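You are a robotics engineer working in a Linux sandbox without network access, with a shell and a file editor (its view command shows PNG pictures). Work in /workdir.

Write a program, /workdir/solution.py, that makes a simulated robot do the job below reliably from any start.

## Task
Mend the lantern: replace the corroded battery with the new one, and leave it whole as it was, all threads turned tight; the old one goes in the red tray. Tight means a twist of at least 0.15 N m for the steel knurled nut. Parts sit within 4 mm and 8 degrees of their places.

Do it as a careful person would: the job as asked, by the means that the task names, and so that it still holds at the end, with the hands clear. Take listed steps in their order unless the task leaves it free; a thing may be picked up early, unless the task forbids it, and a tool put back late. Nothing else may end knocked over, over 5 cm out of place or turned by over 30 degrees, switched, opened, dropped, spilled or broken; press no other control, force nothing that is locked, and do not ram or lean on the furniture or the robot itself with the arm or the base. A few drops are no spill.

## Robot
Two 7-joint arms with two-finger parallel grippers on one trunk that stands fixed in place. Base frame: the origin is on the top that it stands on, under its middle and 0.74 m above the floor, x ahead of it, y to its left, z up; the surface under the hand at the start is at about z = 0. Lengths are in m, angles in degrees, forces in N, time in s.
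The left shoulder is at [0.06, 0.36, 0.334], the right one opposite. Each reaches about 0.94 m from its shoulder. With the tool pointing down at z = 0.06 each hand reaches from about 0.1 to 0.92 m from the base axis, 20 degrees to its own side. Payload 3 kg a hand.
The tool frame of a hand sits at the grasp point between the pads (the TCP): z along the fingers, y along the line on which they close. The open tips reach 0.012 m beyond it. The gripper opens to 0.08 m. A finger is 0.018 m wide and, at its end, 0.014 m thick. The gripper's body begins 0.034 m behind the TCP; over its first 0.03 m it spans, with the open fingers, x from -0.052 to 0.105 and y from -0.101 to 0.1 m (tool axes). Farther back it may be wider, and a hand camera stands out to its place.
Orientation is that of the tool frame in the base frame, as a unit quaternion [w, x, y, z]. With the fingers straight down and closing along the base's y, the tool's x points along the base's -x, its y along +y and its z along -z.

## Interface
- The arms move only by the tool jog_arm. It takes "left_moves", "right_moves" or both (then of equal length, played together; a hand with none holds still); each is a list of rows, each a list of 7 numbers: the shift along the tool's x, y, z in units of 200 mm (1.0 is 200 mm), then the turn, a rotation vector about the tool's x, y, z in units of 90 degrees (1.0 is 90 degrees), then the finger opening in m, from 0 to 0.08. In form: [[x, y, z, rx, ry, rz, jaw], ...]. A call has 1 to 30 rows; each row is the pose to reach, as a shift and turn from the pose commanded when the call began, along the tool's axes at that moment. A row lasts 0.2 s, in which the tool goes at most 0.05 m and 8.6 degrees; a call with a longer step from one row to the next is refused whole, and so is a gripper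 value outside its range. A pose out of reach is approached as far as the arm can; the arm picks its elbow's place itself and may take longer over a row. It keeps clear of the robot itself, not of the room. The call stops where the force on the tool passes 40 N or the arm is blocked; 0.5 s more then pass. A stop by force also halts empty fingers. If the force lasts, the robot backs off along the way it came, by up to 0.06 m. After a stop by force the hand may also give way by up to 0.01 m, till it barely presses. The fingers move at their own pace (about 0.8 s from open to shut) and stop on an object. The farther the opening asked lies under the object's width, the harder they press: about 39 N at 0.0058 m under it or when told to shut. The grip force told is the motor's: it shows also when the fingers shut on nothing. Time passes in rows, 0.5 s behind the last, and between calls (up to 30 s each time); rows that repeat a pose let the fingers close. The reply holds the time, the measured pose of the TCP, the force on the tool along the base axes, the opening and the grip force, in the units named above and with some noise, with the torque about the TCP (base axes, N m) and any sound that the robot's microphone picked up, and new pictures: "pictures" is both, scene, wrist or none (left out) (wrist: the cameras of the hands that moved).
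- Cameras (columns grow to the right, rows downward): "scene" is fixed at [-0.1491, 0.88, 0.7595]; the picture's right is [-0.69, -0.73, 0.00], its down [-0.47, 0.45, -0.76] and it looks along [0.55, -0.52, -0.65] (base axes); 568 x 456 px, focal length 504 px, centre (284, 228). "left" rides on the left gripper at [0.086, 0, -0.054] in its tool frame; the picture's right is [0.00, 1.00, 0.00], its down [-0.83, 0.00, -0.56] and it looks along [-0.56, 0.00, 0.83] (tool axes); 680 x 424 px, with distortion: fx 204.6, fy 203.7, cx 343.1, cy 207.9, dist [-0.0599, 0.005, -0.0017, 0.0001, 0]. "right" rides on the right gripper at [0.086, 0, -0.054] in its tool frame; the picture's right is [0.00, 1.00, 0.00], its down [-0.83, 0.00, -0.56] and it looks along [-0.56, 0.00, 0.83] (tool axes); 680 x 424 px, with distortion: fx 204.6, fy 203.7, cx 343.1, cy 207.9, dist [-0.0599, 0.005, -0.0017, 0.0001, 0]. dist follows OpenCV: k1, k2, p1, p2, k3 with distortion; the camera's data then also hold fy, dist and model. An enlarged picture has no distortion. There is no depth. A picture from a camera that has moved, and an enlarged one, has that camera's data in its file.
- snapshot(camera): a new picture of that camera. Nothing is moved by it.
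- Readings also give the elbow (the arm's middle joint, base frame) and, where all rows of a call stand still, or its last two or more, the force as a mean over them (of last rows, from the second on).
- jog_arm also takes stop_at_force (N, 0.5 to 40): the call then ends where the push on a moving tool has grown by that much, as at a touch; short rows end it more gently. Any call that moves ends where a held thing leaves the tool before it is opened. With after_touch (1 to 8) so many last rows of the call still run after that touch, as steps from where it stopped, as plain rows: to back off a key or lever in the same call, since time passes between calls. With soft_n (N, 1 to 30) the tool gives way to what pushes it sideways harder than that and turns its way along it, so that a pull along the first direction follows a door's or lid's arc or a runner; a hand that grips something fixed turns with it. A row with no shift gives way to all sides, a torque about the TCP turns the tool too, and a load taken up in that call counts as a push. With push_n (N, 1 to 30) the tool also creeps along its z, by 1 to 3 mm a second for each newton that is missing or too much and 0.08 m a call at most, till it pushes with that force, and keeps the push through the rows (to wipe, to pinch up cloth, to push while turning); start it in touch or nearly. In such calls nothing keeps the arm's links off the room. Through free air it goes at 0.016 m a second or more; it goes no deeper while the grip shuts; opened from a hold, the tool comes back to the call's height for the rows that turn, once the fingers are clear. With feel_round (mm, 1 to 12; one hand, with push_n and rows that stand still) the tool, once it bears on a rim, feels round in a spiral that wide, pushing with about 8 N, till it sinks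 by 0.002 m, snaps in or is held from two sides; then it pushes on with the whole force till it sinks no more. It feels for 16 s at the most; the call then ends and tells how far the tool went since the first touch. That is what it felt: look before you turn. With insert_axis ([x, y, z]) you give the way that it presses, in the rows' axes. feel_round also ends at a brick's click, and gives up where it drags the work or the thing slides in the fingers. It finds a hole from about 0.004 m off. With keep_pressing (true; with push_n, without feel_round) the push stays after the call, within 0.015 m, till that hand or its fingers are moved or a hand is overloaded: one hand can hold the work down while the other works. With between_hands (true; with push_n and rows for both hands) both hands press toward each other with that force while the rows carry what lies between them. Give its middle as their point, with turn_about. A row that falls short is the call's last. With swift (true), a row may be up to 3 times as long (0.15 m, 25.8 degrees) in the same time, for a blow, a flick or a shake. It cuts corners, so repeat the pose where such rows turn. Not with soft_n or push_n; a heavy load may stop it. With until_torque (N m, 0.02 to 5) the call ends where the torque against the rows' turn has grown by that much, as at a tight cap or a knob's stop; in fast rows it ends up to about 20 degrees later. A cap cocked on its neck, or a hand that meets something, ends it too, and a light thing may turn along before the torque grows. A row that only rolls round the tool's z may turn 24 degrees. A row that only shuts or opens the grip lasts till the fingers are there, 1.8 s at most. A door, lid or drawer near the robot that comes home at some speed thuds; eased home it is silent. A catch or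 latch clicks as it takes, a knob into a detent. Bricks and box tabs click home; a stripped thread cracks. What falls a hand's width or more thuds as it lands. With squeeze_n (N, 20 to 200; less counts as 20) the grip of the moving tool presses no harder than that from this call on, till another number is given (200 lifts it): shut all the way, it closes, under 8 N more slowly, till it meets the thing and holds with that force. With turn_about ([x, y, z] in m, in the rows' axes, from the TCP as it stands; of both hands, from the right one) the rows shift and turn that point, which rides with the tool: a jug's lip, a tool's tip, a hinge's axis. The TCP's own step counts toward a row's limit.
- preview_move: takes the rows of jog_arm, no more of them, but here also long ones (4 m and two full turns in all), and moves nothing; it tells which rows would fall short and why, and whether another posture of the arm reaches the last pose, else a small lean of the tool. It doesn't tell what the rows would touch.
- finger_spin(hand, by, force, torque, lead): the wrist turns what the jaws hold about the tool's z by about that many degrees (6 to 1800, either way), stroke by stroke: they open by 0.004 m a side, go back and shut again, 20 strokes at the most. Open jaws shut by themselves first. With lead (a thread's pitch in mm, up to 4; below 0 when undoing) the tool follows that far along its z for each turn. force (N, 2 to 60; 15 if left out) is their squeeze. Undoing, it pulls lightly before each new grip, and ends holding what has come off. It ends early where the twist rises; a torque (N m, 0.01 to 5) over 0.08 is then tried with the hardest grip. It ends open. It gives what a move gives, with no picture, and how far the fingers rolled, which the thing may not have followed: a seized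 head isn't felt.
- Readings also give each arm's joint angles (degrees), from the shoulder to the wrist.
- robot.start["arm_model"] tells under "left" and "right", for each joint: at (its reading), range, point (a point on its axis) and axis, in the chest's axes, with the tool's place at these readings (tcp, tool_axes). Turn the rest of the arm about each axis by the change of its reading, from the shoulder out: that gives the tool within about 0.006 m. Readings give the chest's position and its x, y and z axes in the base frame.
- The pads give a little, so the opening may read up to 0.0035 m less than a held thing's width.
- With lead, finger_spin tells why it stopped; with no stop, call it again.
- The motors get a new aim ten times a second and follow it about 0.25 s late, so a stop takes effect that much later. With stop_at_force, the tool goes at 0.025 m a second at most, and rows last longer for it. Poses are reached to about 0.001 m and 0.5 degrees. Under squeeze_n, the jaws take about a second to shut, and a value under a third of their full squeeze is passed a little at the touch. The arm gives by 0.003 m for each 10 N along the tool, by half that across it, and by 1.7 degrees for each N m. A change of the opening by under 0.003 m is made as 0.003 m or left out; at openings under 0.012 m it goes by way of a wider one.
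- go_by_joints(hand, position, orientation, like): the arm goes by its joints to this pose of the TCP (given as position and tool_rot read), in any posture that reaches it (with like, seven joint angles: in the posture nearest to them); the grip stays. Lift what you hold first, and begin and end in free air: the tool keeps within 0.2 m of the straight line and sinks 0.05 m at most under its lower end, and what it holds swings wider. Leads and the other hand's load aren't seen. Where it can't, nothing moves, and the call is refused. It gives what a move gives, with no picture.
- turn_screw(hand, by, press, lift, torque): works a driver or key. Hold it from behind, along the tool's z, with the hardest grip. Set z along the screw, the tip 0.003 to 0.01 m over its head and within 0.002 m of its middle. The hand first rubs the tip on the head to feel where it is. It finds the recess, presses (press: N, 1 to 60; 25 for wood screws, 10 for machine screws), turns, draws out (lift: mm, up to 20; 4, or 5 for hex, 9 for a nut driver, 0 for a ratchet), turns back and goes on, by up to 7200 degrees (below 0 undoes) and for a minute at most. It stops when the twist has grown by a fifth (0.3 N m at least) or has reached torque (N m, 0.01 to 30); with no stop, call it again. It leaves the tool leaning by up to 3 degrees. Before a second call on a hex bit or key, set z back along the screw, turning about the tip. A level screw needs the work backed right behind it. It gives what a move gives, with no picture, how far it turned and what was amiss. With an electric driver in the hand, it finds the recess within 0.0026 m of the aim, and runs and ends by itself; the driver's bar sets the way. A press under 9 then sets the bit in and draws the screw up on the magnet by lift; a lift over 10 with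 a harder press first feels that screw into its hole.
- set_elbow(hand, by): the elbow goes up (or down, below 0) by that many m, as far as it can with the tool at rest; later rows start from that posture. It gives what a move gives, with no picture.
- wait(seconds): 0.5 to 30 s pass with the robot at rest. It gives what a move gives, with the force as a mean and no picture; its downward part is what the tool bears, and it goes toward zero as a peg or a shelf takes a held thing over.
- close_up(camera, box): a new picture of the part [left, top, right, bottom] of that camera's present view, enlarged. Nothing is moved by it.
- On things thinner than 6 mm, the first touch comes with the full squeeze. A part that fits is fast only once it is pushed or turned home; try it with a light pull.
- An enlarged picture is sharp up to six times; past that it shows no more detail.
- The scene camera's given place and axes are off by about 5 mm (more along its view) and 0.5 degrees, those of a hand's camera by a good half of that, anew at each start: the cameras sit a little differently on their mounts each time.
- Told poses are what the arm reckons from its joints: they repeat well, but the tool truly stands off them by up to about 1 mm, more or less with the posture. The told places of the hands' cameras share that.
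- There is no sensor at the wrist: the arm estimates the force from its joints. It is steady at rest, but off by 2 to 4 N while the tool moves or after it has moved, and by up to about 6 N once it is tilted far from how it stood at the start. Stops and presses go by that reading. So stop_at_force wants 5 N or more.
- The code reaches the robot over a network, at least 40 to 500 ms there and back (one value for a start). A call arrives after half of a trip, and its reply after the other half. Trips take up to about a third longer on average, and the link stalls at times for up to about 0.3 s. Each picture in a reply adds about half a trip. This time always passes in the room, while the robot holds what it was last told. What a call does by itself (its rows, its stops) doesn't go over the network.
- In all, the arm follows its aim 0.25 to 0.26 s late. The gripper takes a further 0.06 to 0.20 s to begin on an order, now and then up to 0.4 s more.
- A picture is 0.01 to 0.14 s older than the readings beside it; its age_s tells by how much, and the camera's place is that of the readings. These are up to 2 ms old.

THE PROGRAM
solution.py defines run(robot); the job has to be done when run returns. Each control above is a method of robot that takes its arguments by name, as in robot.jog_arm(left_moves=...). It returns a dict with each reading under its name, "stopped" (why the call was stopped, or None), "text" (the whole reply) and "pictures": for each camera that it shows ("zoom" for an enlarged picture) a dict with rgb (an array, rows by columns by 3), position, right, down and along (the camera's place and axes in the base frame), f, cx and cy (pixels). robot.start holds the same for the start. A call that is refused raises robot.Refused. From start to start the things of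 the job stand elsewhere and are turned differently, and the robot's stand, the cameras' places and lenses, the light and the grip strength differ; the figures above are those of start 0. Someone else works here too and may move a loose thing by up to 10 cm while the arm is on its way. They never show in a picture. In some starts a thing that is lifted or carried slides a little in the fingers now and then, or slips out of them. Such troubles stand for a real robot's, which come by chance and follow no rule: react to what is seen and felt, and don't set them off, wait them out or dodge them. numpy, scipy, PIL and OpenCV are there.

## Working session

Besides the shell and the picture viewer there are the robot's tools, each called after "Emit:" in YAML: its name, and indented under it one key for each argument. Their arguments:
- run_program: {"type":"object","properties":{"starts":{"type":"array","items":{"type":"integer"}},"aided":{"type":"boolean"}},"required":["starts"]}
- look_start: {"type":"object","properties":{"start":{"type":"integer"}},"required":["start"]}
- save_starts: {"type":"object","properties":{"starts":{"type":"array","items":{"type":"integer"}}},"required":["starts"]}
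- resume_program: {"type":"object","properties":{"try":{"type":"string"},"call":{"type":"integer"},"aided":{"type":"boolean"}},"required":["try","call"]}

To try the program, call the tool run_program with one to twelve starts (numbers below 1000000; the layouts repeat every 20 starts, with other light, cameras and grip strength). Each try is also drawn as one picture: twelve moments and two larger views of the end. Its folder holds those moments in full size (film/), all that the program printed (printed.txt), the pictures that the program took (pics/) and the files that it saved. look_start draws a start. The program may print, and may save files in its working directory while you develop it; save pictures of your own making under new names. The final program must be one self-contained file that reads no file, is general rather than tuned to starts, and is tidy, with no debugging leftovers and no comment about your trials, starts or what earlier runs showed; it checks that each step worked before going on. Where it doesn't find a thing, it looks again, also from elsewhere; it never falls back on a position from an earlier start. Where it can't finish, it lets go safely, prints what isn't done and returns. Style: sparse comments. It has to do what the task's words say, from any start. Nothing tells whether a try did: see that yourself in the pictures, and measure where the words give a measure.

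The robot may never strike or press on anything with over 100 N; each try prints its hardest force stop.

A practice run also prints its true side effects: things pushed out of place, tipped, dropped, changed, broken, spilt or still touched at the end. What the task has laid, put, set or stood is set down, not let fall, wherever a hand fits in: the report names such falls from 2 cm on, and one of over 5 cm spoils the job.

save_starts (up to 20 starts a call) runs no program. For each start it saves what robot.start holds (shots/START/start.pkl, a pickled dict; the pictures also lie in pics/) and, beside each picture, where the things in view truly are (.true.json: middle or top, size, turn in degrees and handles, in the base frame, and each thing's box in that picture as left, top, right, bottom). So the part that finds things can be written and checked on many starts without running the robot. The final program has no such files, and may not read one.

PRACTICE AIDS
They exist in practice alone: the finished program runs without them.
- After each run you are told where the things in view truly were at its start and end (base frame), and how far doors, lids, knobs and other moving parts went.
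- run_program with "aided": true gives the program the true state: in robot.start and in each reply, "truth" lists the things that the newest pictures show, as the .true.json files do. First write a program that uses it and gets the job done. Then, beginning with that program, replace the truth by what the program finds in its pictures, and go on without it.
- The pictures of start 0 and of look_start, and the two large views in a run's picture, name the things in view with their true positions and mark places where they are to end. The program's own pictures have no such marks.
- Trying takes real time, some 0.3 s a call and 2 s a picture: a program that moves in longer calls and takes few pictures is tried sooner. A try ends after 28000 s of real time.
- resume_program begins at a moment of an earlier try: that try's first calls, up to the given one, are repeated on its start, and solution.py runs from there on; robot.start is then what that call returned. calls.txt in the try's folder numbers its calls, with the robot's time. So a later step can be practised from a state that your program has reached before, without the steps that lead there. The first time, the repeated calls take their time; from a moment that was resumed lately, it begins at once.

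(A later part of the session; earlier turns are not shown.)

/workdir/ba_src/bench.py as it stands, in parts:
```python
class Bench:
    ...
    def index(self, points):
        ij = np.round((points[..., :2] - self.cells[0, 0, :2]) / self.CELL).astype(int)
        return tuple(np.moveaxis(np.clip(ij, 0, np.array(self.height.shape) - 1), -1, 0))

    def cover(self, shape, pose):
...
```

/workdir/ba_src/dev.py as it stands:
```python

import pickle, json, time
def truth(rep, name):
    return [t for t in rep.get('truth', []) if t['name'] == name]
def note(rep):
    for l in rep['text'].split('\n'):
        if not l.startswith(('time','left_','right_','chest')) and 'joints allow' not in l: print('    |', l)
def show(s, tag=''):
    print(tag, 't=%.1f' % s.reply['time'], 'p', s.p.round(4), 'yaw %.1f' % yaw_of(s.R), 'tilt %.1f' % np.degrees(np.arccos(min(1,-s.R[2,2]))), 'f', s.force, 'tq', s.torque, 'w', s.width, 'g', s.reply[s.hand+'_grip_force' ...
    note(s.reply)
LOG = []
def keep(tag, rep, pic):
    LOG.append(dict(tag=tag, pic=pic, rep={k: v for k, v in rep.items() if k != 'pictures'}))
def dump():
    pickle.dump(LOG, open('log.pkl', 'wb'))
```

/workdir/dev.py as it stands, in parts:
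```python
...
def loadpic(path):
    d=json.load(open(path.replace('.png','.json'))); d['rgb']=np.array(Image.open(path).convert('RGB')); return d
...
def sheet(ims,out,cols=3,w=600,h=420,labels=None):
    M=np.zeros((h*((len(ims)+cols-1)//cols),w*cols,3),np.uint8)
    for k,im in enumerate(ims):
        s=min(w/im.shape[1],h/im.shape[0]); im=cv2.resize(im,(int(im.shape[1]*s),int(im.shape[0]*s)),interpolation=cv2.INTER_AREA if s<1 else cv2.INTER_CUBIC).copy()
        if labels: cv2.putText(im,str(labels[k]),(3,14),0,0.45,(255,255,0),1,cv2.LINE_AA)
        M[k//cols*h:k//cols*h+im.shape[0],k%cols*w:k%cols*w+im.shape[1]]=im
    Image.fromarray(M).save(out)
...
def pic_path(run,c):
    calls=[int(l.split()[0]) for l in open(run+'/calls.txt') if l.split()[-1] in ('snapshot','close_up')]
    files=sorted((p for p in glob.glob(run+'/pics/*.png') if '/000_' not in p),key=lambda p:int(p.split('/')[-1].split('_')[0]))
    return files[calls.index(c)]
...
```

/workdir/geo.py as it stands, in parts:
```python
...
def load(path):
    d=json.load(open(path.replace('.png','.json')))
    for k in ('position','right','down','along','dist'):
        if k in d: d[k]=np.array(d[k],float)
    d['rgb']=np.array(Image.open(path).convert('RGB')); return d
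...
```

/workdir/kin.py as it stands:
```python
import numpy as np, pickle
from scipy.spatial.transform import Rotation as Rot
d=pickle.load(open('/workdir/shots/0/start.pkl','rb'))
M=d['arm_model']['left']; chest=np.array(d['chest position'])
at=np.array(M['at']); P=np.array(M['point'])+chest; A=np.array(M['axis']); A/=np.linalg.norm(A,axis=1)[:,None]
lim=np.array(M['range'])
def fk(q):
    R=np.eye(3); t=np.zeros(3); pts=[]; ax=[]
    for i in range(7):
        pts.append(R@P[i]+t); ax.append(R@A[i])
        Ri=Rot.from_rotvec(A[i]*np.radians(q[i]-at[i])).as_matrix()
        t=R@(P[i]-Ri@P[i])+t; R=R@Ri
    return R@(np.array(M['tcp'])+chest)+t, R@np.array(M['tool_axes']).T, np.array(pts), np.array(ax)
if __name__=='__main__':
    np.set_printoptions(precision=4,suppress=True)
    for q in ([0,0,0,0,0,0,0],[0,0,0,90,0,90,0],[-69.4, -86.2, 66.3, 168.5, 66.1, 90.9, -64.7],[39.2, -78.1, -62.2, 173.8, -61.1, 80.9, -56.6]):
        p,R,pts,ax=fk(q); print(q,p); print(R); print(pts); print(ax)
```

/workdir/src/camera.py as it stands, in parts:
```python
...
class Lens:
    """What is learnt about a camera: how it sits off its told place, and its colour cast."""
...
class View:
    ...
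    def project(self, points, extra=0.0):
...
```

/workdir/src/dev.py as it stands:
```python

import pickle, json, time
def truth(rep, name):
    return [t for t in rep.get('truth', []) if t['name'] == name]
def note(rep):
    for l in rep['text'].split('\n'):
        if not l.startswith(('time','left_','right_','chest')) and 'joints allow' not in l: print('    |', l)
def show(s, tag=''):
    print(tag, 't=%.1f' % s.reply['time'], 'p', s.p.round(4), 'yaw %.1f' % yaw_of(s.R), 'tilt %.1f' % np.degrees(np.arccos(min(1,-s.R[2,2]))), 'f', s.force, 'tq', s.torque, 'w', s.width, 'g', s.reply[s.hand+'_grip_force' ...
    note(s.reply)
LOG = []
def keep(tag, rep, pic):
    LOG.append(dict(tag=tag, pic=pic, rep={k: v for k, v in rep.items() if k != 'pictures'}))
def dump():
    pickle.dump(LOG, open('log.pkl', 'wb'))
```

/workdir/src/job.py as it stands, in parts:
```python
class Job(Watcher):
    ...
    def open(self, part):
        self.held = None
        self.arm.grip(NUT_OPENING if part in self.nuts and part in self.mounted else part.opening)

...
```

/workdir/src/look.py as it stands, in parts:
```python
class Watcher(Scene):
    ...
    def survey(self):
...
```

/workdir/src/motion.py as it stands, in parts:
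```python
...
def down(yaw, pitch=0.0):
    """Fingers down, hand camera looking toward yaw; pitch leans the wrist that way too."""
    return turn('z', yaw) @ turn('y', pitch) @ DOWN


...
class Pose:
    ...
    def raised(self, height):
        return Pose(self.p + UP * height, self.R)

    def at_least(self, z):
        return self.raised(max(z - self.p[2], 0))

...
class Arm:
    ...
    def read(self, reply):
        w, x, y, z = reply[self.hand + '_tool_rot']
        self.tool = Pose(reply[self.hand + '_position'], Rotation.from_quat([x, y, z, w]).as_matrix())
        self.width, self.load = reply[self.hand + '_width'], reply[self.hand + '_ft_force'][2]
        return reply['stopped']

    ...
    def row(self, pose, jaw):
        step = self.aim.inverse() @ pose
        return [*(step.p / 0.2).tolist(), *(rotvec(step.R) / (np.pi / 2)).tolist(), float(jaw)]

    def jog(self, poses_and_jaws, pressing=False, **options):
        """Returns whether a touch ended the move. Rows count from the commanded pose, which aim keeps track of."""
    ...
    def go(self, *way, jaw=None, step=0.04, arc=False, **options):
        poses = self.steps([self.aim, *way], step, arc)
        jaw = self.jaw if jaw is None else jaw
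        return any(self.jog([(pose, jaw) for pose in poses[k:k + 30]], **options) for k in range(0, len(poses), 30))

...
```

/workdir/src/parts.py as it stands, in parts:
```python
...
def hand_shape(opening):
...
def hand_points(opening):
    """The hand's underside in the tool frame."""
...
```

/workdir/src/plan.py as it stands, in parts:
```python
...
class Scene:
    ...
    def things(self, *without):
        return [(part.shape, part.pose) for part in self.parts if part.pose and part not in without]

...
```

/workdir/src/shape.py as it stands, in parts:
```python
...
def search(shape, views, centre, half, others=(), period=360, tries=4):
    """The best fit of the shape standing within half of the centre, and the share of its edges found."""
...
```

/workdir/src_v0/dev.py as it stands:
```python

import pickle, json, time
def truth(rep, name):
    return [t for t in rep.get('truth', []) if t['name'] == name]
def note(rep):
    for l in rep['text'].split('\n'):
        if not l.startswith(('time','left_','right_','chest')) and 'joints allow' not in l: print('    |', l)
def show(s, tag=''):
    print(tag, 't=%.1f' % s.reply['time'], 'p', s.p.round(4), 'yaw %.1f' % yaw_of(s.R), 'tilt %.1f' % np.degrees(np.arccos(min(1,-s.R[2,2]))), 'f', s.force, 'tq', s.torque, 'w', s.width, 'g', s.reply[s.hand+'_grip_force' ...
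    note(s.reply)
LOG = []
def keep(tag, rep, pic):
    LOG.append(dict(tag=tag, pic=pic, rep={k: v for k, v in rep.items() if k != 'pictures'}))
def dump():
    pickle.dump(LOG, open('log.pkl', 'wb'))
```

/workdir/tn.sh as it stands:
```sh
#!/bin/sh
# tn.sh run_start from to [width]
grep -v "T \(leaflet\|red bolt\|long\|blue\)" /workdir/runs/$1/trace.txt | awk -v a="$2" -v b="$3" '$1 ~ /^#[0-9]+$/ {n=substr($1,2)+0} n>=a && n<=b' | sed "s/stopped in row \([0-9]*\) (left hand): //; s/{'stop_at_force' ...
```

```bash
cd /workdir && for a in "020_start0 210 211" "020_start0 225 226" "020_start0 288 289" "020_start10 173 183" "020_start11 353 366"; do echo "== $a"; ./tn.sh $a 150 | grep -v "FREE_HAND\|RECOVER\|close_up\|snapshot"; done; grep -h "slide" runs/020_*/trace.txt | sort | uniq -c | sort -k1 -n -r | awk '{ $1=$1; printf "%s; ", $0}'
```

```text
== 020_start0 210 211
  #210 t560 jog4  [0.3121, 0.1594, 0.1194] yaw -100.3 tilt 0.3 f [-0.2, -0.2, -4.9] w 0.0469  
PUT_ON new battery t560
  #211 t562 jog13  [0.312, 0.1591, 0.2116] yaw -100.3 tilt 0.3 f [1.5, -0.9, -1.6] w 0.0 STOP the held thing left the tool;  
!! Trouble the held thing left the tool; the commanded pose is now the measured one
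== 020_start0 225 226
  #225 t586 jog4  [0.3075, 0.161, 0.1199] yaw -100.5 tilt 0.1 f [0.8, -1.6, -5.7] w 0.0469  
PUT_ON new battery t586
  #226 t588 jog13  [0.3082, 0.161, 0.2219] yaw -100.5 tilt 0.2 f [0.4, -0.4, 0.3] w 0.0 STOP the held thing left the tool;  
!! Trouble the held thing left the tool; the commanded pose is now the measured one
== 020_start0 288 289
  #288 t726 jog4  [0.399, 0.1897, 0.058] yaw 50.1 tilt 0.1 f [1.5, -1.3, -2.3] w 0.016  
PUT_ON handle t726
  #289 t728 jog16  [0.3996, 0.1904, 0.1645] yaw 49.9 tilt 0.1 f [-0.5, -0.9, -3.2] w 0.0 STOP the held thing left the tool;  
!! Trouble the held thing left the tool; the commanded pose is now the measured one
== 020_start10 173 183
  #173 t425 jog10  [0.3733, 0.3973, 0.1767] yaw -74.5 tilt 0.2 f [3.4, -1.3, -0.7] w 0.02  
      T orange lantern (0.351, 0.391, 0.074, -75.0, 0)
      T contact bridge (0.374, 0.397, 0.112, -74.0, 3)
PARK contact bridge t425
SET_DOWN t425
  #175 t427 jog17  [0.3732, 0.3972, 0.18] yaw -74.5 tilt 0.2 f [3.2, -1.8, -1.0] w 0.0 STOP the held thing left the tool;  
!! Trouble the held thing left the tool; the commanded pose is now the measured one
  #176 t428 jog1  [0.3734, 0.397, 0.1802] yaw -74.5 tilt 0.2 f [3.0, -1.1, 0.1] w 0.0  
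  #177 t429 jog2  [0.3734, 0.397, 0.1802] yaw -74.5 tilt 0.2 f [3.0, -1.4, 0.0] w 0.008  
  #178 t431 jog5  [0.3726, 0.3968, 0.2205] yaw -74.5 tilt 0.2 f [2.4, 1.4, 0.0] w 0.008  
  #179 t433 jog4  [0.3734, 0.3968, 0.1788] yaw -74.5 tilt 0.2 f [1.2, -0.4, 0.6] w 0.0408  
SEE_ON_STUDS contact bridge t433
      T contact bridge (0.373, 0.397, 0.111, -74.0, 0)
    fit BRIDGE see_on_studs [0.3729 0.3966 0.1048] yaw -74.2 tilt 0.3 moved [-0.4 -0.3 -0.2] 0.5 share 0.98 
REMOVE contact bridge t433
TAKE_OFF contact bridge t433
  #181 t434 jog3  [0.3732, 0.3967, 0.1791] yaw -74.5 tilt 0.2 f [1.2, -0.3, 0.4] w 0.0408  
    fit BODY fit_lantern [ 0.3735  0.3968 -0.    ] yaw -74.6 tilt 0.0 moved [ 0.2 -0.   0. ] 0.1 share 0.91 
    fit BRIDGE see [0.3732 0.3967 0.1048] yaw -74.2 tilt 0.3 moved [0.1 0.2 0. ] -0.1 share 0.99 
  #183 t436 jog1  [0.3733, 0.3966, 0.1646] yaw -73.9 tilt 0.2 f [0.9, 0.5, -0.3] w 0.0408  
== 020_start11 353 366
    fit NUT sight [ 0.3407  0.15   -0.0003] yaw -80.0 tilt 0.1 moved [-0.1 -0.8 -0.9] 0.0 share 0.88 
  #354 t836 jog4  [0.3401, 0.1509, 0.0355] yaw -80.0 tilt 0.2 f [1.8, 2.6, -1.4] w 0.0205  
PUT_ON nut t836
  #355 t838 jog17  [0.3399, 0.1511, 0.1782] yaw -80.0 tilt 0.2 f [-0.5, 2.4, -1.0] w 0.0 STOP the held thing left the tool;  
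!! Trouble the held thing left the tool; the commanded pose is now the measured one
  #356 t839 jog1  [0.3399, 0.151, 0.1781] yaw -80.0 tilt 0.0 f [-0.1, 2.4, -0.7] w 0.0  
  #357 t840 jog2  [0.3399, 0.151, 0.178] yaw -80.0 tilt 0.0 f [-0.1, 2.4, -0.7] w 0.008  
  #358 t842 jog5  [0.3399, 0.1509, 0.2184] yaw -80.0 tilt 0.2 f [1.8, 1.8, -2.7] w 0.008  
FIND nut t842
  #359 t844 jog9  [0.3397, 0.1515, 0.33] yaw -127.0 tilt 0.3 f [0.2, 0.8, -0.8] w 0.008  
      T steel knurled nut (0.256, 0.064, 0.011, 159.0, 90)
  #361 t847 jog11  [0.3396, 0.1513, 0.3302] yaw 158.2 tilt 0.2 f [-0.2, 1.7, -1.0] w 0.008  
    search NUT (array([0.2557, 0.0679, 0.    ]), np.float64(1.3)) share 0.53
REFIT nut t847
PICK_UP nut t847
  #363 t855 jog28  [0.2556, 0.0677, 0.0757] yaw -2.6 tilt 0.3 f [-0.8, 2.9, 0.3] w 0.0442  
    fit NUT see [0.2514 0.0631 0.    ] yaw -6.7 tilt 0.0 moved [-4.3 -4.8  0. ] -4.0 share 0.43 
  #365 t857 jog1  [0.2518, 0.0627, 0.0614] yaw -2.7 tilt 0.2 f [-0.3, 3.1, 1.3] w 0.0442  
  #366 t860 jog12 sf7 [0.252, 0.0628, 0.0229] yaw -2.6 tilt 0.3 f [0.6, 3.4, 0.6] w 0.0442 STOP touch 
!! Trouble the hand met something at the nut
6 slide [-0. -0. 0.1]; 5 slide [0. 0. 0.2]; 5 slide [0. 0. 0.1]; 5 slide [ 0. -0. 0.1]; 4 slide [-0. 0. 0.2]; 4 slide [-0. 0. 0.1]; 4 slide [ 0. -0. 0.3]; 3 slide [ 0. -0. 0.2]; 2 slide [-0. -0. 0.2]; 2 slide [-0. 0. 0.3]; 2 slide [ 0. -0. 0.]; 2 slide [ 0. -0. -0.1]; 1 slide [0. 0. 0.]; 1 slide [0. 0. 1.3]; 1 slide [0. 0. 0.4]; 1 slide [-0. 0. 0.]; 1 slide [-0. -0. 6.4]; 1 slide [-0. -0. 4.2]; 1 slide [-0. -0. 0.5]; 1 slide [-0. -0. 0.3]; 1 slide [ 0. -0. 1.4]; 1 slide [ 0. -0. 0.5]; 1 slide [ 0. 0. -0.1]; 
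```

```bash
cd /workdir && for a in "020_start10 235 249" "020_start15 88 96" "020_start15 211 217"; do echo "== $a"; ./tn.sh $a 150 | grep -v "FREE_HAND\|RECOVER\|close_up\|snapshot"; done; grep -n "T leaflet" runs/020_start4/trace.txt | cut -c1-150; grep "T lantern hood" runs/020_start8/trace.txt | grep -v "0.10[12]" | head
```

```text
== 020_start10 235 249
    fit BRIDGE see [0.1501 0.0498 0.    ] yaw -139.9 tilt 0.0 moved [0.1 0.5 0. ] -0.0 share 0.99 
  #236 t550 jog1  [0.1497, 0.0502, 0.0598] yaw -139.9 tilt 0.0 f [2.0, 1.3, 2.8] w 0.0416  
  #237 t553 jog12 sf7 [0.1493, 0.0497, 0.0369] yaw -139.9 tilt 0.0 f [2.3, -1.6, 2.3] w 0.0416  left hand out of reach, approached as far as the arm c
!! Trouble the arm fell short
  #238 t554 jog1  [0.1492, 0.0498, 0.0369] yaw -139.9 tilt 0.0 f [2.2, -1.6, 2.3] w 0.0416  
  #239 t555 jog2  [0.1492, 0.0498, 0.0369] yaw -139.9 tilt 0.0 f [2.2, -1.5, 2.2] w 0.0496  
  #240 t556 jog5  [0.149, 0.05, 0.0762] yaw -139.9 tilt 0.0 f [0.6, 1.2, -1.0] w 0.0496  
REFIT contact bridge t556
PICK_UP contact bridge t556
  #241 t558 jog3  [0.1502, 0.0494, 0.0738] yaw -139.8 tilt 0.0 f [0.1, 0.4, -0.5] w 0.0416  
      T contact bridge (0.125, -0.017, 0.006, -135.0, 0)
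    fit BRIDGE see [0.1548 0.0467 0.    ] yaw -136.2 tilt 0.0 moved [ 4.7 -3.2  0. ] 3.8 share 0.06 
!! Trouble the contact bridge is not where it was
  #243 t560 jog1  [0.15, 0.0494, 0.0738] yaw -139.8 tilt 0.0 f [0.1, 0.4, -0.5] w 0.0416  
  #244 t561 jog2  [0.1501, 0.0494, 0.0738] yaw -139.8 tilt 0.0 f [0.0, 0.3, -0.3] w 0.0496  
  #245 t563 jog5  [0.1507, 0.0497, 0.1139] yaw -139.9 tilt 0.1 f [1.9, 1.7, -0.2] w 0.0496  
FIND contact bridge t563
  #246 t565 jog10  [0.1554, 0.0338, 0.33] yaw -163.9 tilt 0.3 f [0.2, 3.4, 0.7] w 0.0496  
  #248 t568 jog11  [0.1552, 0.0343, 0.3296] yaw 121.1 tilt 0.3 f [1.0, 1.0, 1.7] w 0.0496  
    search BRIDGE (array([ 0.1248, -0.017 ,  0.    ]), np.float64(44.7)) share 0.95
REFIT contact bridge t568
PICK_UP contact bridge t568
!! Trouble no grip on the contact bridge is in reach
== 020_start15 88 96
  #88 t232 jog1  [0.3794, 0.367, 0.1912] yaw -80.8 tilt 0.3 f [0.4, 0.9, 1.1] w 0.029  
  #89 t235 jog12 sf7 [0.3799, 0.3668, 0.1461] yaw -80.8 tilt 0.3 f [1.5, -1.1, 2.2] w 0.029  
WRENCH nut t235
  #90 t237 jog5  [0.3799, 0.3665, 0.1466] yaw -120.8 tilt 0.2 f [0.6, 1.1, 0.7] w 0.029  
  #91 t238 jog2  [0.3799, 0.3666, 0.1466] yaw -120.7 tilt 0.2 f [0.3, 1.3, 1.1] w 0.0208  
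  #92 t240 jog3  [0.3799, 0.3669, 0.145] yaw -120.9 tilt 0.3 f [1.6, 0.9, 2.6] w 0.0208 STOP the force on the tool passed i stops so far: 1, the harde
!! Trouble the force on the tool passed its limit at 40 N (the readings are from after the stop); the commanded pose is now the measured one
  #93 t240 jog1  [0.38, 0.3669, 0.145] yaw -120.9 tilt 0.2 f [0.8, 1.0, 2.5] w 0.0206  stops so far: 1, the hardest at 40 N
  #94 t242 jog2  [0.38, 0.3669, 0.145] yaw -120.9 tilt 0.4 f [1.3, 1.3, 1.5] w 0.0286  stops so far: 1, the hardest at 40 N
  #95 t244 jog5  [0.3806, 0.3663, 0.185] yaw -120.9 tilt 0.3 f [2.4, -1.0, 1.0] w 0.0286  stops so far: 1, the hardest at 40 N
REMOVE nut t244
TAKE_OFF nut t244
  #96 t246 jog8  [0.3795, 0.3671, 0.2072] yaw -80.3 tilt 0.1 f [1.0, -0.9, -0.2] w 0.0286  stops so far: 1, the hardest at 40 N
== 020_start15 211 217
  #211 t544 jog2  [0.4095, 0.1997, 0.0862] yaw -89.8 tilt 39.8 f [1.6, -0.1, -0.3] w 0.0691  stops so far: 1, the hardest at 40 N
  #212 t546 jog3  [0.4092, 0.1612, 0.1326] yaw -89.8 tilt 39.8 f [0.8, 1.4, -0.2] w 0.0691  stops so far: 1, the hardest at 40 N
      T new battery (0.41, 0.2, 0.053, -180.0, 0)
    fit BATTERY see [0.4095 0.1997 0.    ] yaw -180.0 tilt 0.0 moved [-0.4 -0.4  0. ] 0.0 share 1.00 
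  #214 t548 jog19  [0.4098, 0.1611, 0.2217] yaw -90.0 tilt 39.9 f [1.4, -0.5, -1.4] w 0.0691  left hand out of reach, approached as far as the arm can
!! Trouble the arm fell short
  #215 t549 jog1  [0.4099, 0.1612, 0.2218] yaw -89.8 tilt 39.8 f [1.6, -0.1, -1.1] w 0.0691  stops so far: 1, the hardest at 40 N
  #216 t550 jog2  [0.4099, 0.1612, 0.2217] yaw -89.8 tilt 39.8 f [1.5, -0.1, -1.0] w 0.0771  stops so far: 1, the hardest at 40 N
  #217 t551 jog5  [0.4099, 0.1612, 0.2217] yaw -89.8 tilt 39.8 f [1.7, -0.1, -1.0] w 0.0771  left hand out of reach, approached as far as the arm can:
!! Trouble the arm fell short
11:      T leaflet (0.582, -0.12, 0.133, -90.0, 0)
17:      T leaflet (0.613, 0.321, 0.133, -89.0, 0)
166:      T leaflet (0.572, 0.98, 0.133, -90.0, 0)
470:      T leaflet (0.629, 0.326, 0.133, -92.0, 0)
477:      T leaflet (0.582, -0.12, 0.133, -90.0, 0)
      T lantern hood (0.369, 0.428, 0.186, -72.0, 0)
      T lantern hood (0.51, 0.63, 0.024, -60.0, 0)
      T lantern hood (0.382, 0.386, 0.185, -73.0, 0)
```

```bash
cd /workdir && grep -h "out of reach" runs/020_start15/trace.txt runs/020_start10/trace.txt | cut -c90-500 | sort | uniq -c | head -5; python3 - <<'E'
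import pickle
s=pickle.load(open('/workdir/shots/0/start.pkl','rb'))
m=s['arm_model']['left']
for k,v in m.items(): print(k,v)
print(s['arm_model']['right']['point'][0], s['arm_model']['right']['range'])
E
sed -n 400,470p runs/020_start4/trace.txt | grep -v "  T \|fit\|close_up" | cut -c1-130 | head -50; cat ik.py | head -60
```

```text
      1 05 w 0.0691  left hand out of reach, approached as far as the arm can: row 3 (row 3: the arm would meet the other arm; short by 0.02 m and 0.0 degrees) | stops so far: 1, the hardest at 40 N
      1 3, -1.6, 2.3] tz -0.07 w 0.0416  left hand out of reach, approached as far as the arm can: row 8 (row 8: the arm would meet the robot's body; short by 0.007 m and 0.0 degrees)
      1 4 w 0.08  left hand out of reach, approached as far as the arm can: row 1 (row 1: the arm would meet the other arm; short by 0.008 m and 0.0 degrees) | stops so far: 1, the hardest at 40 N
      4 6 w 0.08  left hand out of reach, approached as far as the arm can: row 1 (row 1: the arm would meet the other arm; short by 0.008 m and 0.0 degrees) | stops so far: 1, the hardest at 40 N
      2 7 w 0.08  left hand out of reach, approached as far as the arm can: row 1 (row 1: the arm would meet the other arm; short by 0.008 m and 0.0 degrees) | stops so far: 1, the hardest at 40 N
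at [-25.29, -33.12, -4.69, 141.48, -2.69, 71.51, -28.31]
range [[-164.0, 164.0], [-99.0, 99.0], [-164.0, 164.0], [6.0, 174.0], [-164.0, 164.0], [-33.0, 179.0], [-209.0, 119.0]]
point [[0.06, 0.36, 0.0], [0.06, 0.36, 0.0], [-0.0961, 0.2863, 0.2647], [-0.0367, 0.3218, 0.3096], [0.3049, 0.5106, 0.2664], [0.3049, 0.5106, 0.2664], [0.3825, 0.5525, 0.1595]]
axis [[0.0, 0.0, -1.0], [-0.4271, 0.9042, 0.0], [0.4941, 0.2334, -0.8375], [-0.4876, 0.8719, -0.0447], [-0.8349, -0.4507, 0.316], [-0.4751, 0.88, -0.0002], [-0.0011, -0.0004, 1.0]]
slides [False, False, False, False, False, False, False]
tcp [0.3826, 0.5525, 0.0595]
tool_axes [[-1.0, -0.0009, -0.0011], [-0.0009, 1.0, 0.0004], [0.0011, 0.0004, -1.0]]
[0.06, -0.36, 0.0] [[-164.0, 164.0], [-99.0, 99.0], [-164.0, 164.0], [6.0, 174.0], [-164.0, 164.0], [-33.0, 179.0], [-209.0, 119.0]]
  #202 t501 jog3  [0.4126, 0.6722, 0.1314] yaw -100.0 tilt 39.9 f [-0.9, -1.9, -0.4] tz -0.37 w 0.069  
  #204 t504 jog8  [0.4198, 0.7105, 0.1594] yaw -99.7 tilt 0.2 f [1.5, 1.2, -1.0] tz -0.18 w 0.069  
  #206 t505 jog1  [0.42, 0.7098, 0.1444] yaw -99.6 tilt 0.1 f [0.3, -1.5, -0.7] tz -0.12 w 0.069  
  #207 t508 jog12 {'stop_at_force': 7} [0.4198, 0.7099, 0.0993] yaw -99.6 tilt 0.1 f [-0.3, -1.5, -1.0] tz -0.2 w 0.069  
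  #208 t509 jog2  [0.4197, 0.7099, 0.0993] yaw -99.6 tilt 0.1 f [-0.4, -1.2, -0.6] tz -0.16 w 0.0469  
  #210 t511 jog4  [0.4193, 0.7096, 0.1198] yaw -99.6 tilt 0.2 f [0.1, -0.2, -5.9] tz -0.2 w 0.0469  
PUT_ON new battery t511
  #211 t515 jog16  [0.3824, 0.3657, 0.2605] yaw -92.5 tilt 0.2 f [1.3, -1.6, -4.7] tz -0.06 w 0.0469  
    slide [-0.  -0.   0.1]
  #213 t517 jog2  [0.3851, 0.4104, 0.2611] yaw -92.5 tilt 0.2 f [-1.3, -1.3, -5.7] tz -0.26 w 0.0469  
  #214 t523 jog30 {'stop_at_force': 6} [0.3848, 0.4104, 0.1866] yaw -92.5 tilt 0.2 f [1.2, -0.9, -5.7] tz -0.06 w 0.0469  
  #215 t530 jog30 {'stop_at_force': 6} [0.3845, 0.4107, 0.1129] yaw -91.9 tilt 0.2 f [-0.7, -0.4, -5.9] tz -0.05 w 0.0469  
  #216 t532 jog5 {'stop_at_force': 6} [0.3849, 0.4107, 0.1044] yaw -92.1 tilt 0.2 f [1.5, -1.8, -6.0] tz -0.08 w 0.0469 STOP stopp
  #217 t533 jog2  [0.3854, 0.4108, 0.1044] yaw -92.1 tilt 0.2 f [1.3, -1.1, -2.3] tz -0.07 w 0.069  
  #218 t534 jog2  [0.3853, 0.4108, 0.1044] yaw -92.1 tilt 0.2 f [1.4, -1.2, -2.3] tz -0.1 w 0.069  
  #219 t535 jog4  [0.3852, 0.4098, 0.1647] yaw -91.9 tilt 0.2 f [-0.7, 0.6, 0.3] tz -0.18 w 0.069  
REFIT contact bridge t535
PICK_UP contact bridge t535
  #221 t543 jog28  [0.1698, 0.6611, 0.0734] yaw 99.8 tilt 0.4 f [0.5, -0.5, -0.8] tz 0.0 w 0.041  
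  #223 t544 jog1  [0.1712, 0.6615, 0.0591] yaw 99.7 tilt 0.2 f [0.2, 1.0, -1.3] tz -0.05 w 0.041  
  #224 t547 jog12 {'stop_at_force': 7} [0.171, 0.6608, 0.0143] yaw 99.7 tilt 0.2 f [-0.4, -0.1, -1.6] tz -0.05 w 0.041  
  #225 t549 jog2  [0.1711, 0.6608, 0.014] yaw 99.7 tilt 0.3 f [-0.4, -0.3, -1.4] tz -0.06 w 0.0194  
  #227 t550 jog4  [0.1709, 0.6604, 0.0338] yaw 99.7 tilt 0.2 f [0.2, -1.1, -1.2] tz -0.15 w 0.0194  
PUT_ON contact bridge t550
  #228 t557 jog29  [0.3836, 0.3663, 0.1763] yaw -92.3 tilt 0.3 f [0.5, -1.5, -3.1] tz -0.12 w 0.0194  
    slide [ 0.  -0.   0.1]
  #230 t558 jog2  [0.3852, 0.4119, 0.1764] yaw -92.3 tilt 0.3 f [-1.5, -1.1, -0.9] tz -0.17 w 0.0194  
  #231 t564 jog25 {'stop_at_force': 6} [0.3859, 0.4116, 0.1192] yaw -92.3 tilt 0.4 f [-0.2, -2.5, 0.1] tz -0.09 w 0.0194 STOP stop
  #232 t565 jog2  [0.3859, 0.4116, 0.1191] yaw -92.3 tilt 0.4 f [-0.1, -2.3, -0.4] tz -0.1 w 0.0414  
  #233 t566 jog2  [0.3859, 0.4116, 0.1191] yaw -92.3 tilt 0.4 f [-0.2, -2.4, -0.4] tz -0.08 w 0.0414  
  #234 t568 jog4  [0.3852, 0.4111, 0.1789] yaw -92.3 tilt 0.3 f [0.0, 0.3, -2.9] tz -0.15 w 0.0414  
REFIT hood t568
PICK_UP hood t568
  #236 t574 jog18  [0.5793, 0.6299, 0.1003] yaw -79.8 tilt 0.0 f [0.7, -1.0, -1.6] tz -0.19 w 0.08  
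  #238 t575 jog1  [0.5788, 0.6315, 0.0856] yaw -79.8 tilt 0.0 f [0.7, -1.2, -0.8] tz -0.13 w 0.08  
  #239 t578 jog12 {'stop_at_force': 7} [0.5797, 0.6305, 0.0396] yaw -79.8 tilt 0.0 f [1.1, 0.4, -2.0] tz -0.13 w 0.08  the left fo
  #240 t580 jog2  [0.5794, 0.6305, 0.0402] yaw -79.8 tilt 0.0 f [1.0, 0.5, -1.0] tz -0.15 w 0.0579  
import numpy as np
from kin import fk, lim
from scipy.spatial.transform import Rotation as Rot
S=np.array([0.06,0.36,0.334])
def Rz(d): return Rot.from_euler('z', d, degrees=True).as_matrix()
def Ry(d): return Rot.from_euler('y', d, degrees=True).as_matrix()
DOWN=np.diag([-1.,1,-1])
def ik(p,R,q7):
    R6=R@Rz(q7); W=p+R6@np.array([0.088,0,-0.207]); v=W-S; d=np.linalg.norm(v)
    a=np.hypot(.316,.0825); b=np.hypot(.384,.0825); oa=np.arctan2(.0825,.316); ob=np.arctan2(.0825,.384)
    c=(a*a+b*b-d*d)/(2*a*b)
    if abs(c)>1: return []
    q4=np.pi-np.arccos(c)+oa+ob
    # in forearm frame: S relative to W
    e=np.array([.0825,0,-.384]); s=e+Ry(-np.degrees(q4))@np.array([-.0825,0,-.316]); vf=-s
    vl=R6.T@v
    h=np.hypot(vl[0],vl[2])
    if abs(vf[2])>h: return []
    out=[]
    for sg in (1,-1):
        ang=np.arctan2(vl[0],vl[2])+sg*np.arccos(vf[2]/h)
        q6=-np.degrees(ang); R5=R6@Ry(-q6)
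        v5=R5.T@v
        q5=np.degrees(np.arctan2(v5[1],v5[0])-np.arctan2(vf[1],vf[0]))
        R4=R5@Rz(q5); R3=R4@Ry(-np.degrees(q4)); z=R3[:,2]
        for s2 in (1,-1):
            q2=s2*np.degrees(np.arccos(np.clip(z[2],-1,1))); q1=-np.degrees(np.arctan2(s2*z[1],s2*z[0]))
            R2=Rz(-q1)@Ry(q2); X=R2.T@R3; q3=-np.degrees(np.arctan2(X[1,0],X[0,0]))
            q=np.array([q1,q2,q3,np.degrees(q4),q5,q6,q7]); q[:6]=(q[:6]+180)%360-180
            out.append(q)
    return out
def margin(q): return np.minimum(q-lim[:,0],lim[:,1]-q)
if __name__=='__main__':
    np.set_printoptions(precision=1,suppress=True,linewidth=200)
    p,R,_,_=fk([-69.4, -86.2, 66.3, 168.5, 66.1, 90.9, -64.7]); print(np.array(ik(p,R,-64.7)))
    for z in (0.01,0.06,0.1,0.14,0.18,0.22,0.26,0.3):
        print('z',z)
        for r in (0.14,0.16,0.18,0.20,0.22,0.24,0.26,0.28,0.30):
            best=None; ok=[]
            for q7 in range(-180,1,2):
                for q in ik(S*[1,1,0]+[r,0,z],DOWN,q7):
                    m=margin(q)[:6].min()
                    if m>0.5: ok.append(q7)
                    if best is None or m>best[0]: best=(m,q)
            print('  r',r,'%.1f'%best[0],best[1],(min(ok),max(ok)) if ok else None)
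```

```bash
cd /workdir && grep -n "the left\|the right" runs/020_*/trace.txt runs/019_*/trace.txt | sed 's/yaw.* w [0-9.]*//' | cut -c1-260 | head; cat > /tmp/t.py <<'E'
exec(open('/workdir/dev.py').read())
import sys
ims=[np.array(Image.open(pic_path('runs/020_start4',c)).convert('RGB')) for c in [int(l.split()[0]) for l in open('runs/020_start4/calls.txt') if l.split()[-1]=='snapshot'][:3]]
ims.append(np.array(Image.open('shots/4/pics/000_scene.png').convert('RGB')))
sheet(ims,'v/m.png',2,680,440)
E
python3 /tmp/t.py; ls runs/020_start4/film
```

```text
runs/020_start4/trace.txt:467:  #239 t578 jog12 {'stop_at_force': 7} [0.5797, 0.6305, 0.0396]   the left forearm leant on something, up to 7 N
00_0s.png
01_31s.png
02_77s.png
03_107s.png
04_148s.png
05_213s.png
06_287s.png
07_409s.png
08_523s.png
09_653s.png
10_907s.png
11_990s.png
```

View /workdir/v/m.png

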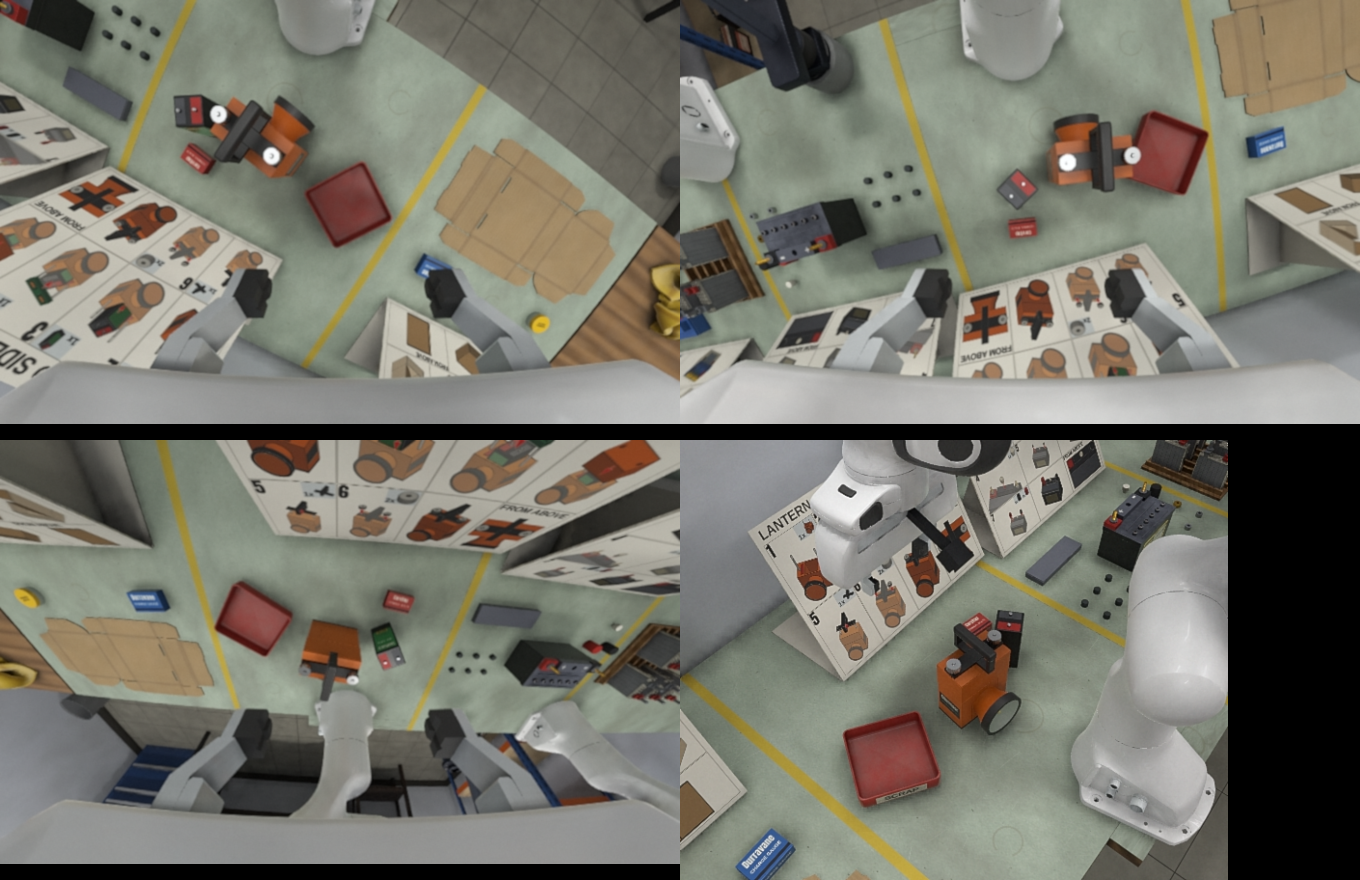

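```bash
cd /workdir && cat > /tmp/t.py <<'E'
exec(open('/workdir/dev.py').read())
def crop(run,c,p,r):
    v=View(loadpic(pic_path('runs/'+run,c)),Lens()); u=v.project(np.array(p)); s=v.focal[0]*r/np.linalg.norm(v.told.p-p)
    a=np.clip((u-s).astype(int),0,None); b=(u+s).astype(int); return v.rgb[a[1]:b[1],a[0]:b[0]].astype(np.uint8)
ims=[crop('020_start6',86,[0.456,0.664,0.007],0.03),crop('020_start6',88,[0.456,0.664,0.007],0.03),crop('020_start11',364,[0.256,0.064,0.011],0.035),
crop('020_start11',352,[0.34,0.15,0.007],0.03),crop('020_start6',251,[0.33,0.176,0.02],0.1),crop('020_start6',253,[0.33,0.176,0.02],0.1),crop('020_start2',227,[0.38,0.188,0.0],0.12),crop('020_start11',360,[0.256,0.064,0.011],0.06)]
sheet(ims,'v/m.png',4,330,330)
E
sed -n 350,354p runs/020_start11/calls.txt; python3 /tmp/t.py 2>&1 | tail -1
```

```text
350 829.8 s jog_arm
351 832.9 s jog_arm
352 834.3 s jog_arm
353 834.5 s close_up
354 836.3 s jog_arm
ValueError: 352 is not in list
```

```bash
cd /workdir && sed -i "s/'020_start11',352/'020_start11',353/" /tmp/t.py && python3 /tmp/t.py
```

```text
(no output)
```

View /workdir/v/m.png

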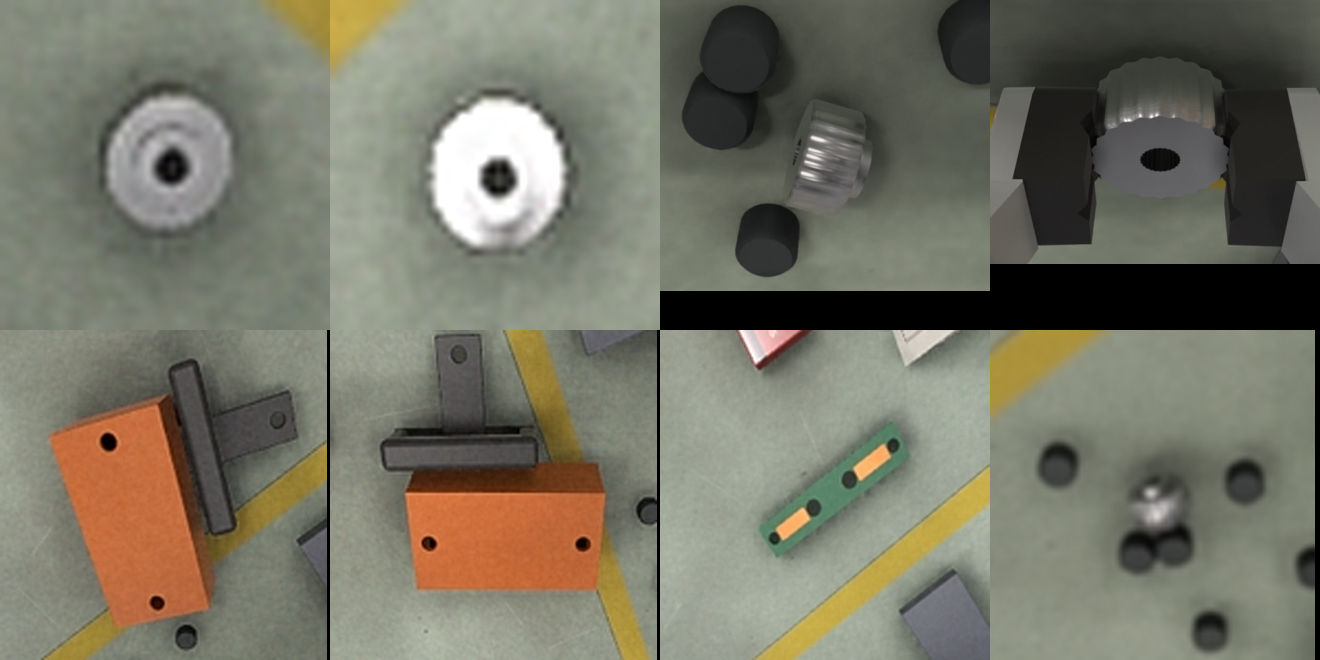

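```bash
cd /workdir && cat >> dev.py <<'E'
class FakeRobot:
    def __init__(s,k): s.start=pickle.load(open(f'/workdir/shots/{k%20}/start.pkl','rb'))
def snaps(run): return [int(l.split()[0]) for l in open(run+'/calls.txt') if l.split()[-1]=='snapshot']
def replay_survey(run):
    run='runs/'+run; job=Job(FakeRobot(int(run.split('start')[1])))
    calls=snaps(run)[:3]; it=iter(calls)
    def look_from(tool,*things): return View(loadpic(pic_path(run,next(it))),job.lens,[(hand_shape(0.08),tool)])
    job.look_from=look_from; job.survey(); return job
def map_image(job,things=None,scale=3):
    b=job.bench; h=np.max([b.height,*[b.cover(*t) for t in (job.things() if things is None else things)]],0)
    im=cv2.applyColorMap((np.sqrt(h/0.28)*255).clip(0,255).astype(np.uint8),cv2.COLORMAP_VIRIDIS)[...,::-1]; im[h==0]=235
    im=cv2.resize(im[::-1,::-1].copy(),None,fx=scale,fy=scale,interpolation=cv2.INTER_NEAREST)
    def px(p): i,j=b.index(np.array([*p[:2],0.])); return (int((h.shape[1]-1-j+.5)*scale),int((h.shape[0]-1-i+.5)*scale))
    cv2.circle(im,px(job.arm.shoulder),int(0.31/b.CELL*scale),(255,0,0),1)
    return im,px
E
cat > /tmp/t.py <<'E'
exec(open('/workdir/dev.py').read())
ims=[]
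for run,p in (('020_start2',(0.381,0.188)),('020_start4',(0.579,0.63)),('020_start10',(0.125,-0.017)),('020_start11',(0.256,0.064))):
    job=replay_survey(run); im,px=map_image(job); cv2.circle(im,px(p),4,(255,0,255),-1); ims.append(im)
sheet(ims,'v/m.png',2,665,437)
E
time python3 /tmp/t.py
```

```text
real	0m15.912s
user	0m15.971s
sys	0m0.643s
```

View /workdir/v/m.png

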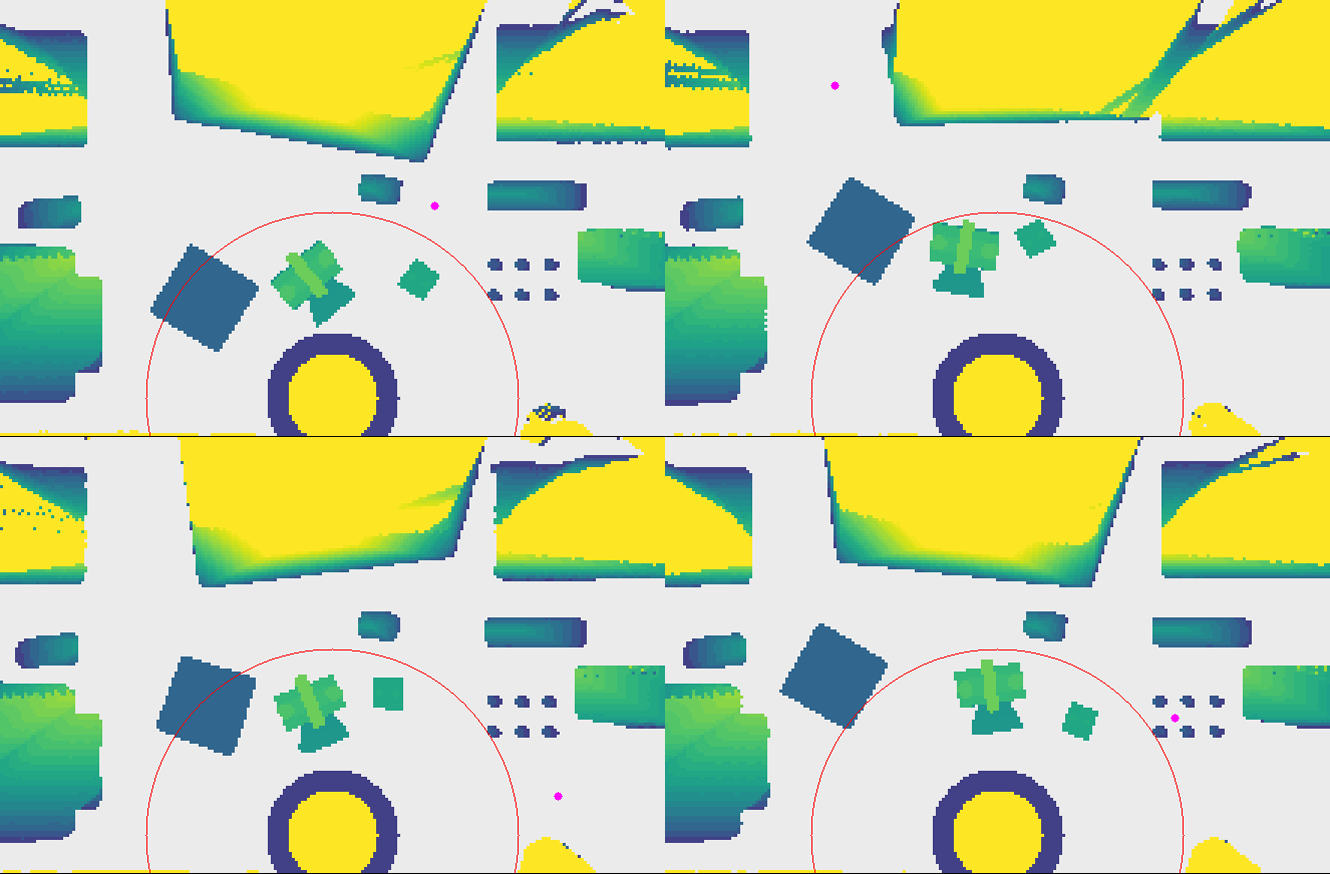

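```bash
cd /workdir && python3 - <<'E'
import glob,re
for f in sorted(glob.glob('runs/020_*/trace.txt')):
    L=open(f).read().split('\n'); out=[]
    for i,l in enumerate(L):
        if l.startswith('WRENCH'):
            J=[]
            for m in L[i+1:i+120]:
                if m[:1].isupper(): break
                g=re.search(r'jog(\d+) .*?\[.*?, .*?, (.*?)\] yaw.* f \[.*, (.*?)\] tz',m)
                if g: J.append((int(g[1]),float(g[2]),float(g[3])))
            k=[n for n,j in enumerate(J) if j[2]>12]
            if k: out.append('%.0f>%.0f/%d/%.1f'%(J[k[0]][2],J[k[-1]][2],len(k)-1,1000*(J[1][1]-J[k[-1]][1])))
    print(f[9:16],*out)
E
cat > src/x3.py <<'E'


def run(robot):
    Arm(robot, 'right').go(Pose([0.36, -0.42, 0.42], down(0)), arc=True)
    job = Job(robot); arm = job.arm
    S = arm.shoulder * [1, 1, 0]
    for x, y, z, yaw, pitch in ((0.28, 0.22, 0.33, 30, 25), (0.3, -0.06, 0.33, -15, 25), (0.41, 0.04, 0.36, -175, 0), (0.5, 0.0, 0.36, 0, 0), (0.3, -0.25, 0.3, -90, 10), (0.26, 0.33, 0.3, 90, 10)):
        job.look_from(Pose(S + [x, y, z], down(yaw, pitch)))
    # hand limits: lower tilted till touch on a free place
    arm.jaw = 0.03
    for yaw, pitch in ((-50, 30), (-50, 45), (130, -45), (130, -60), (130, -75)):
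        R = down(yaw, pitch)
        low = -(hand_points(0.03) @ R[2]).min()
        t = Pose([0.17, 0.22, low], R)
        arm.go(arm.aim.at_least(0.2), t.at_least(0.2), t.raised(0.03), arc=True)
        try:
            hit = arm.go(t.raised(-0.025), step=0.002, stop_at_force=5)
        except Trouble as e: hit = str(e)[:80]
        print(yaw, pitch, 'model %.4f' % low, 'touch', hit, arm.tool.p.round(4))
        arm.go(arm.aim.raised(0.03))
    arm.go(arm.aim.at_least(0.3), Pose([0.3, 0.1, 0.3], down(-60)), arc=True)
    for yaw in (-140, -50, 40):
        out = []
        for x, y in ((0.2, 0.03), (0.17, 0.03), (0.14, 0.03), (0.11, 0.03), (0.08, 0.03)):
            goal = Pose([x, y, 0.015], down(yaw))
            rep = robot.preview_move(left_moves=[arm.row(p, 0.04) for p in (Pose([0.3, 0.1, 0.3], down(yaw)), goal.at_least(0.2), goal.at_least(0.12), goal.at_least(0.08), goal.at_least(0.05), goal)])
            out.append(rep['text'].replace('\n', ' ')[:110])
        print(yaw, *out, sep='\n  ', file=open('prev.txt', 'a'))
E
cd src && cat motion.py camera.py shape.py parts.py bench.py plan.py look.py job.py x3.py > ../solution.py
```

```text
start0/ 24>24/4/1.7 21>22/4/1.9 24>23/8/2.0 22>19/8/2.0 24>20/8/2.1 23>21/2/1.3
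start10 28>30/4/1.6 24>26/4/2.2
start11 24>20/4/2.3 24>19/4/2.0 25>21/8/1.6 25>20/3/1.8
start12 21>22/4/1.7 26>25/4/1.1 22>22/8/2.2 24>21/4/2.1 23>26/8/1.8 25>21/8/2.6 26>21/3/2.1
start13 24>21/4/1.6 24>21/4/2.1 23>20/7/2.3 22>20/8/2.2 25>20/6/2.2
start14 24>23/4/1.8 24>22/4/2.0 25>22/8/1.8 24>19/6/2.1 29>26/8/2.3 27>24/7/1.0
start15 26>25/4/1.5 26>27/4/1.5
start2/ 24>22/4/1.8 24>24/4/1.8
start4/ 22>22/4/1.6 23>23/4/1.7 22>21/8/1.8 24>18/4/2.3 23>18/8/2.8 25>21/3/1.3
start6/ 21>19/4/1.8 23>21/4/2.0
start8/ 27>23/4/1.8 25>26/4/1.5 24>21/4/3.1 26>21/4/2.5 26>23/8/2.3
start9/ 26>24/4/1.4 25>26/4/1.6 24>22/8/2.2 25>22/5/2.3 25>21/8/1.5 24>22/6/1.4
```

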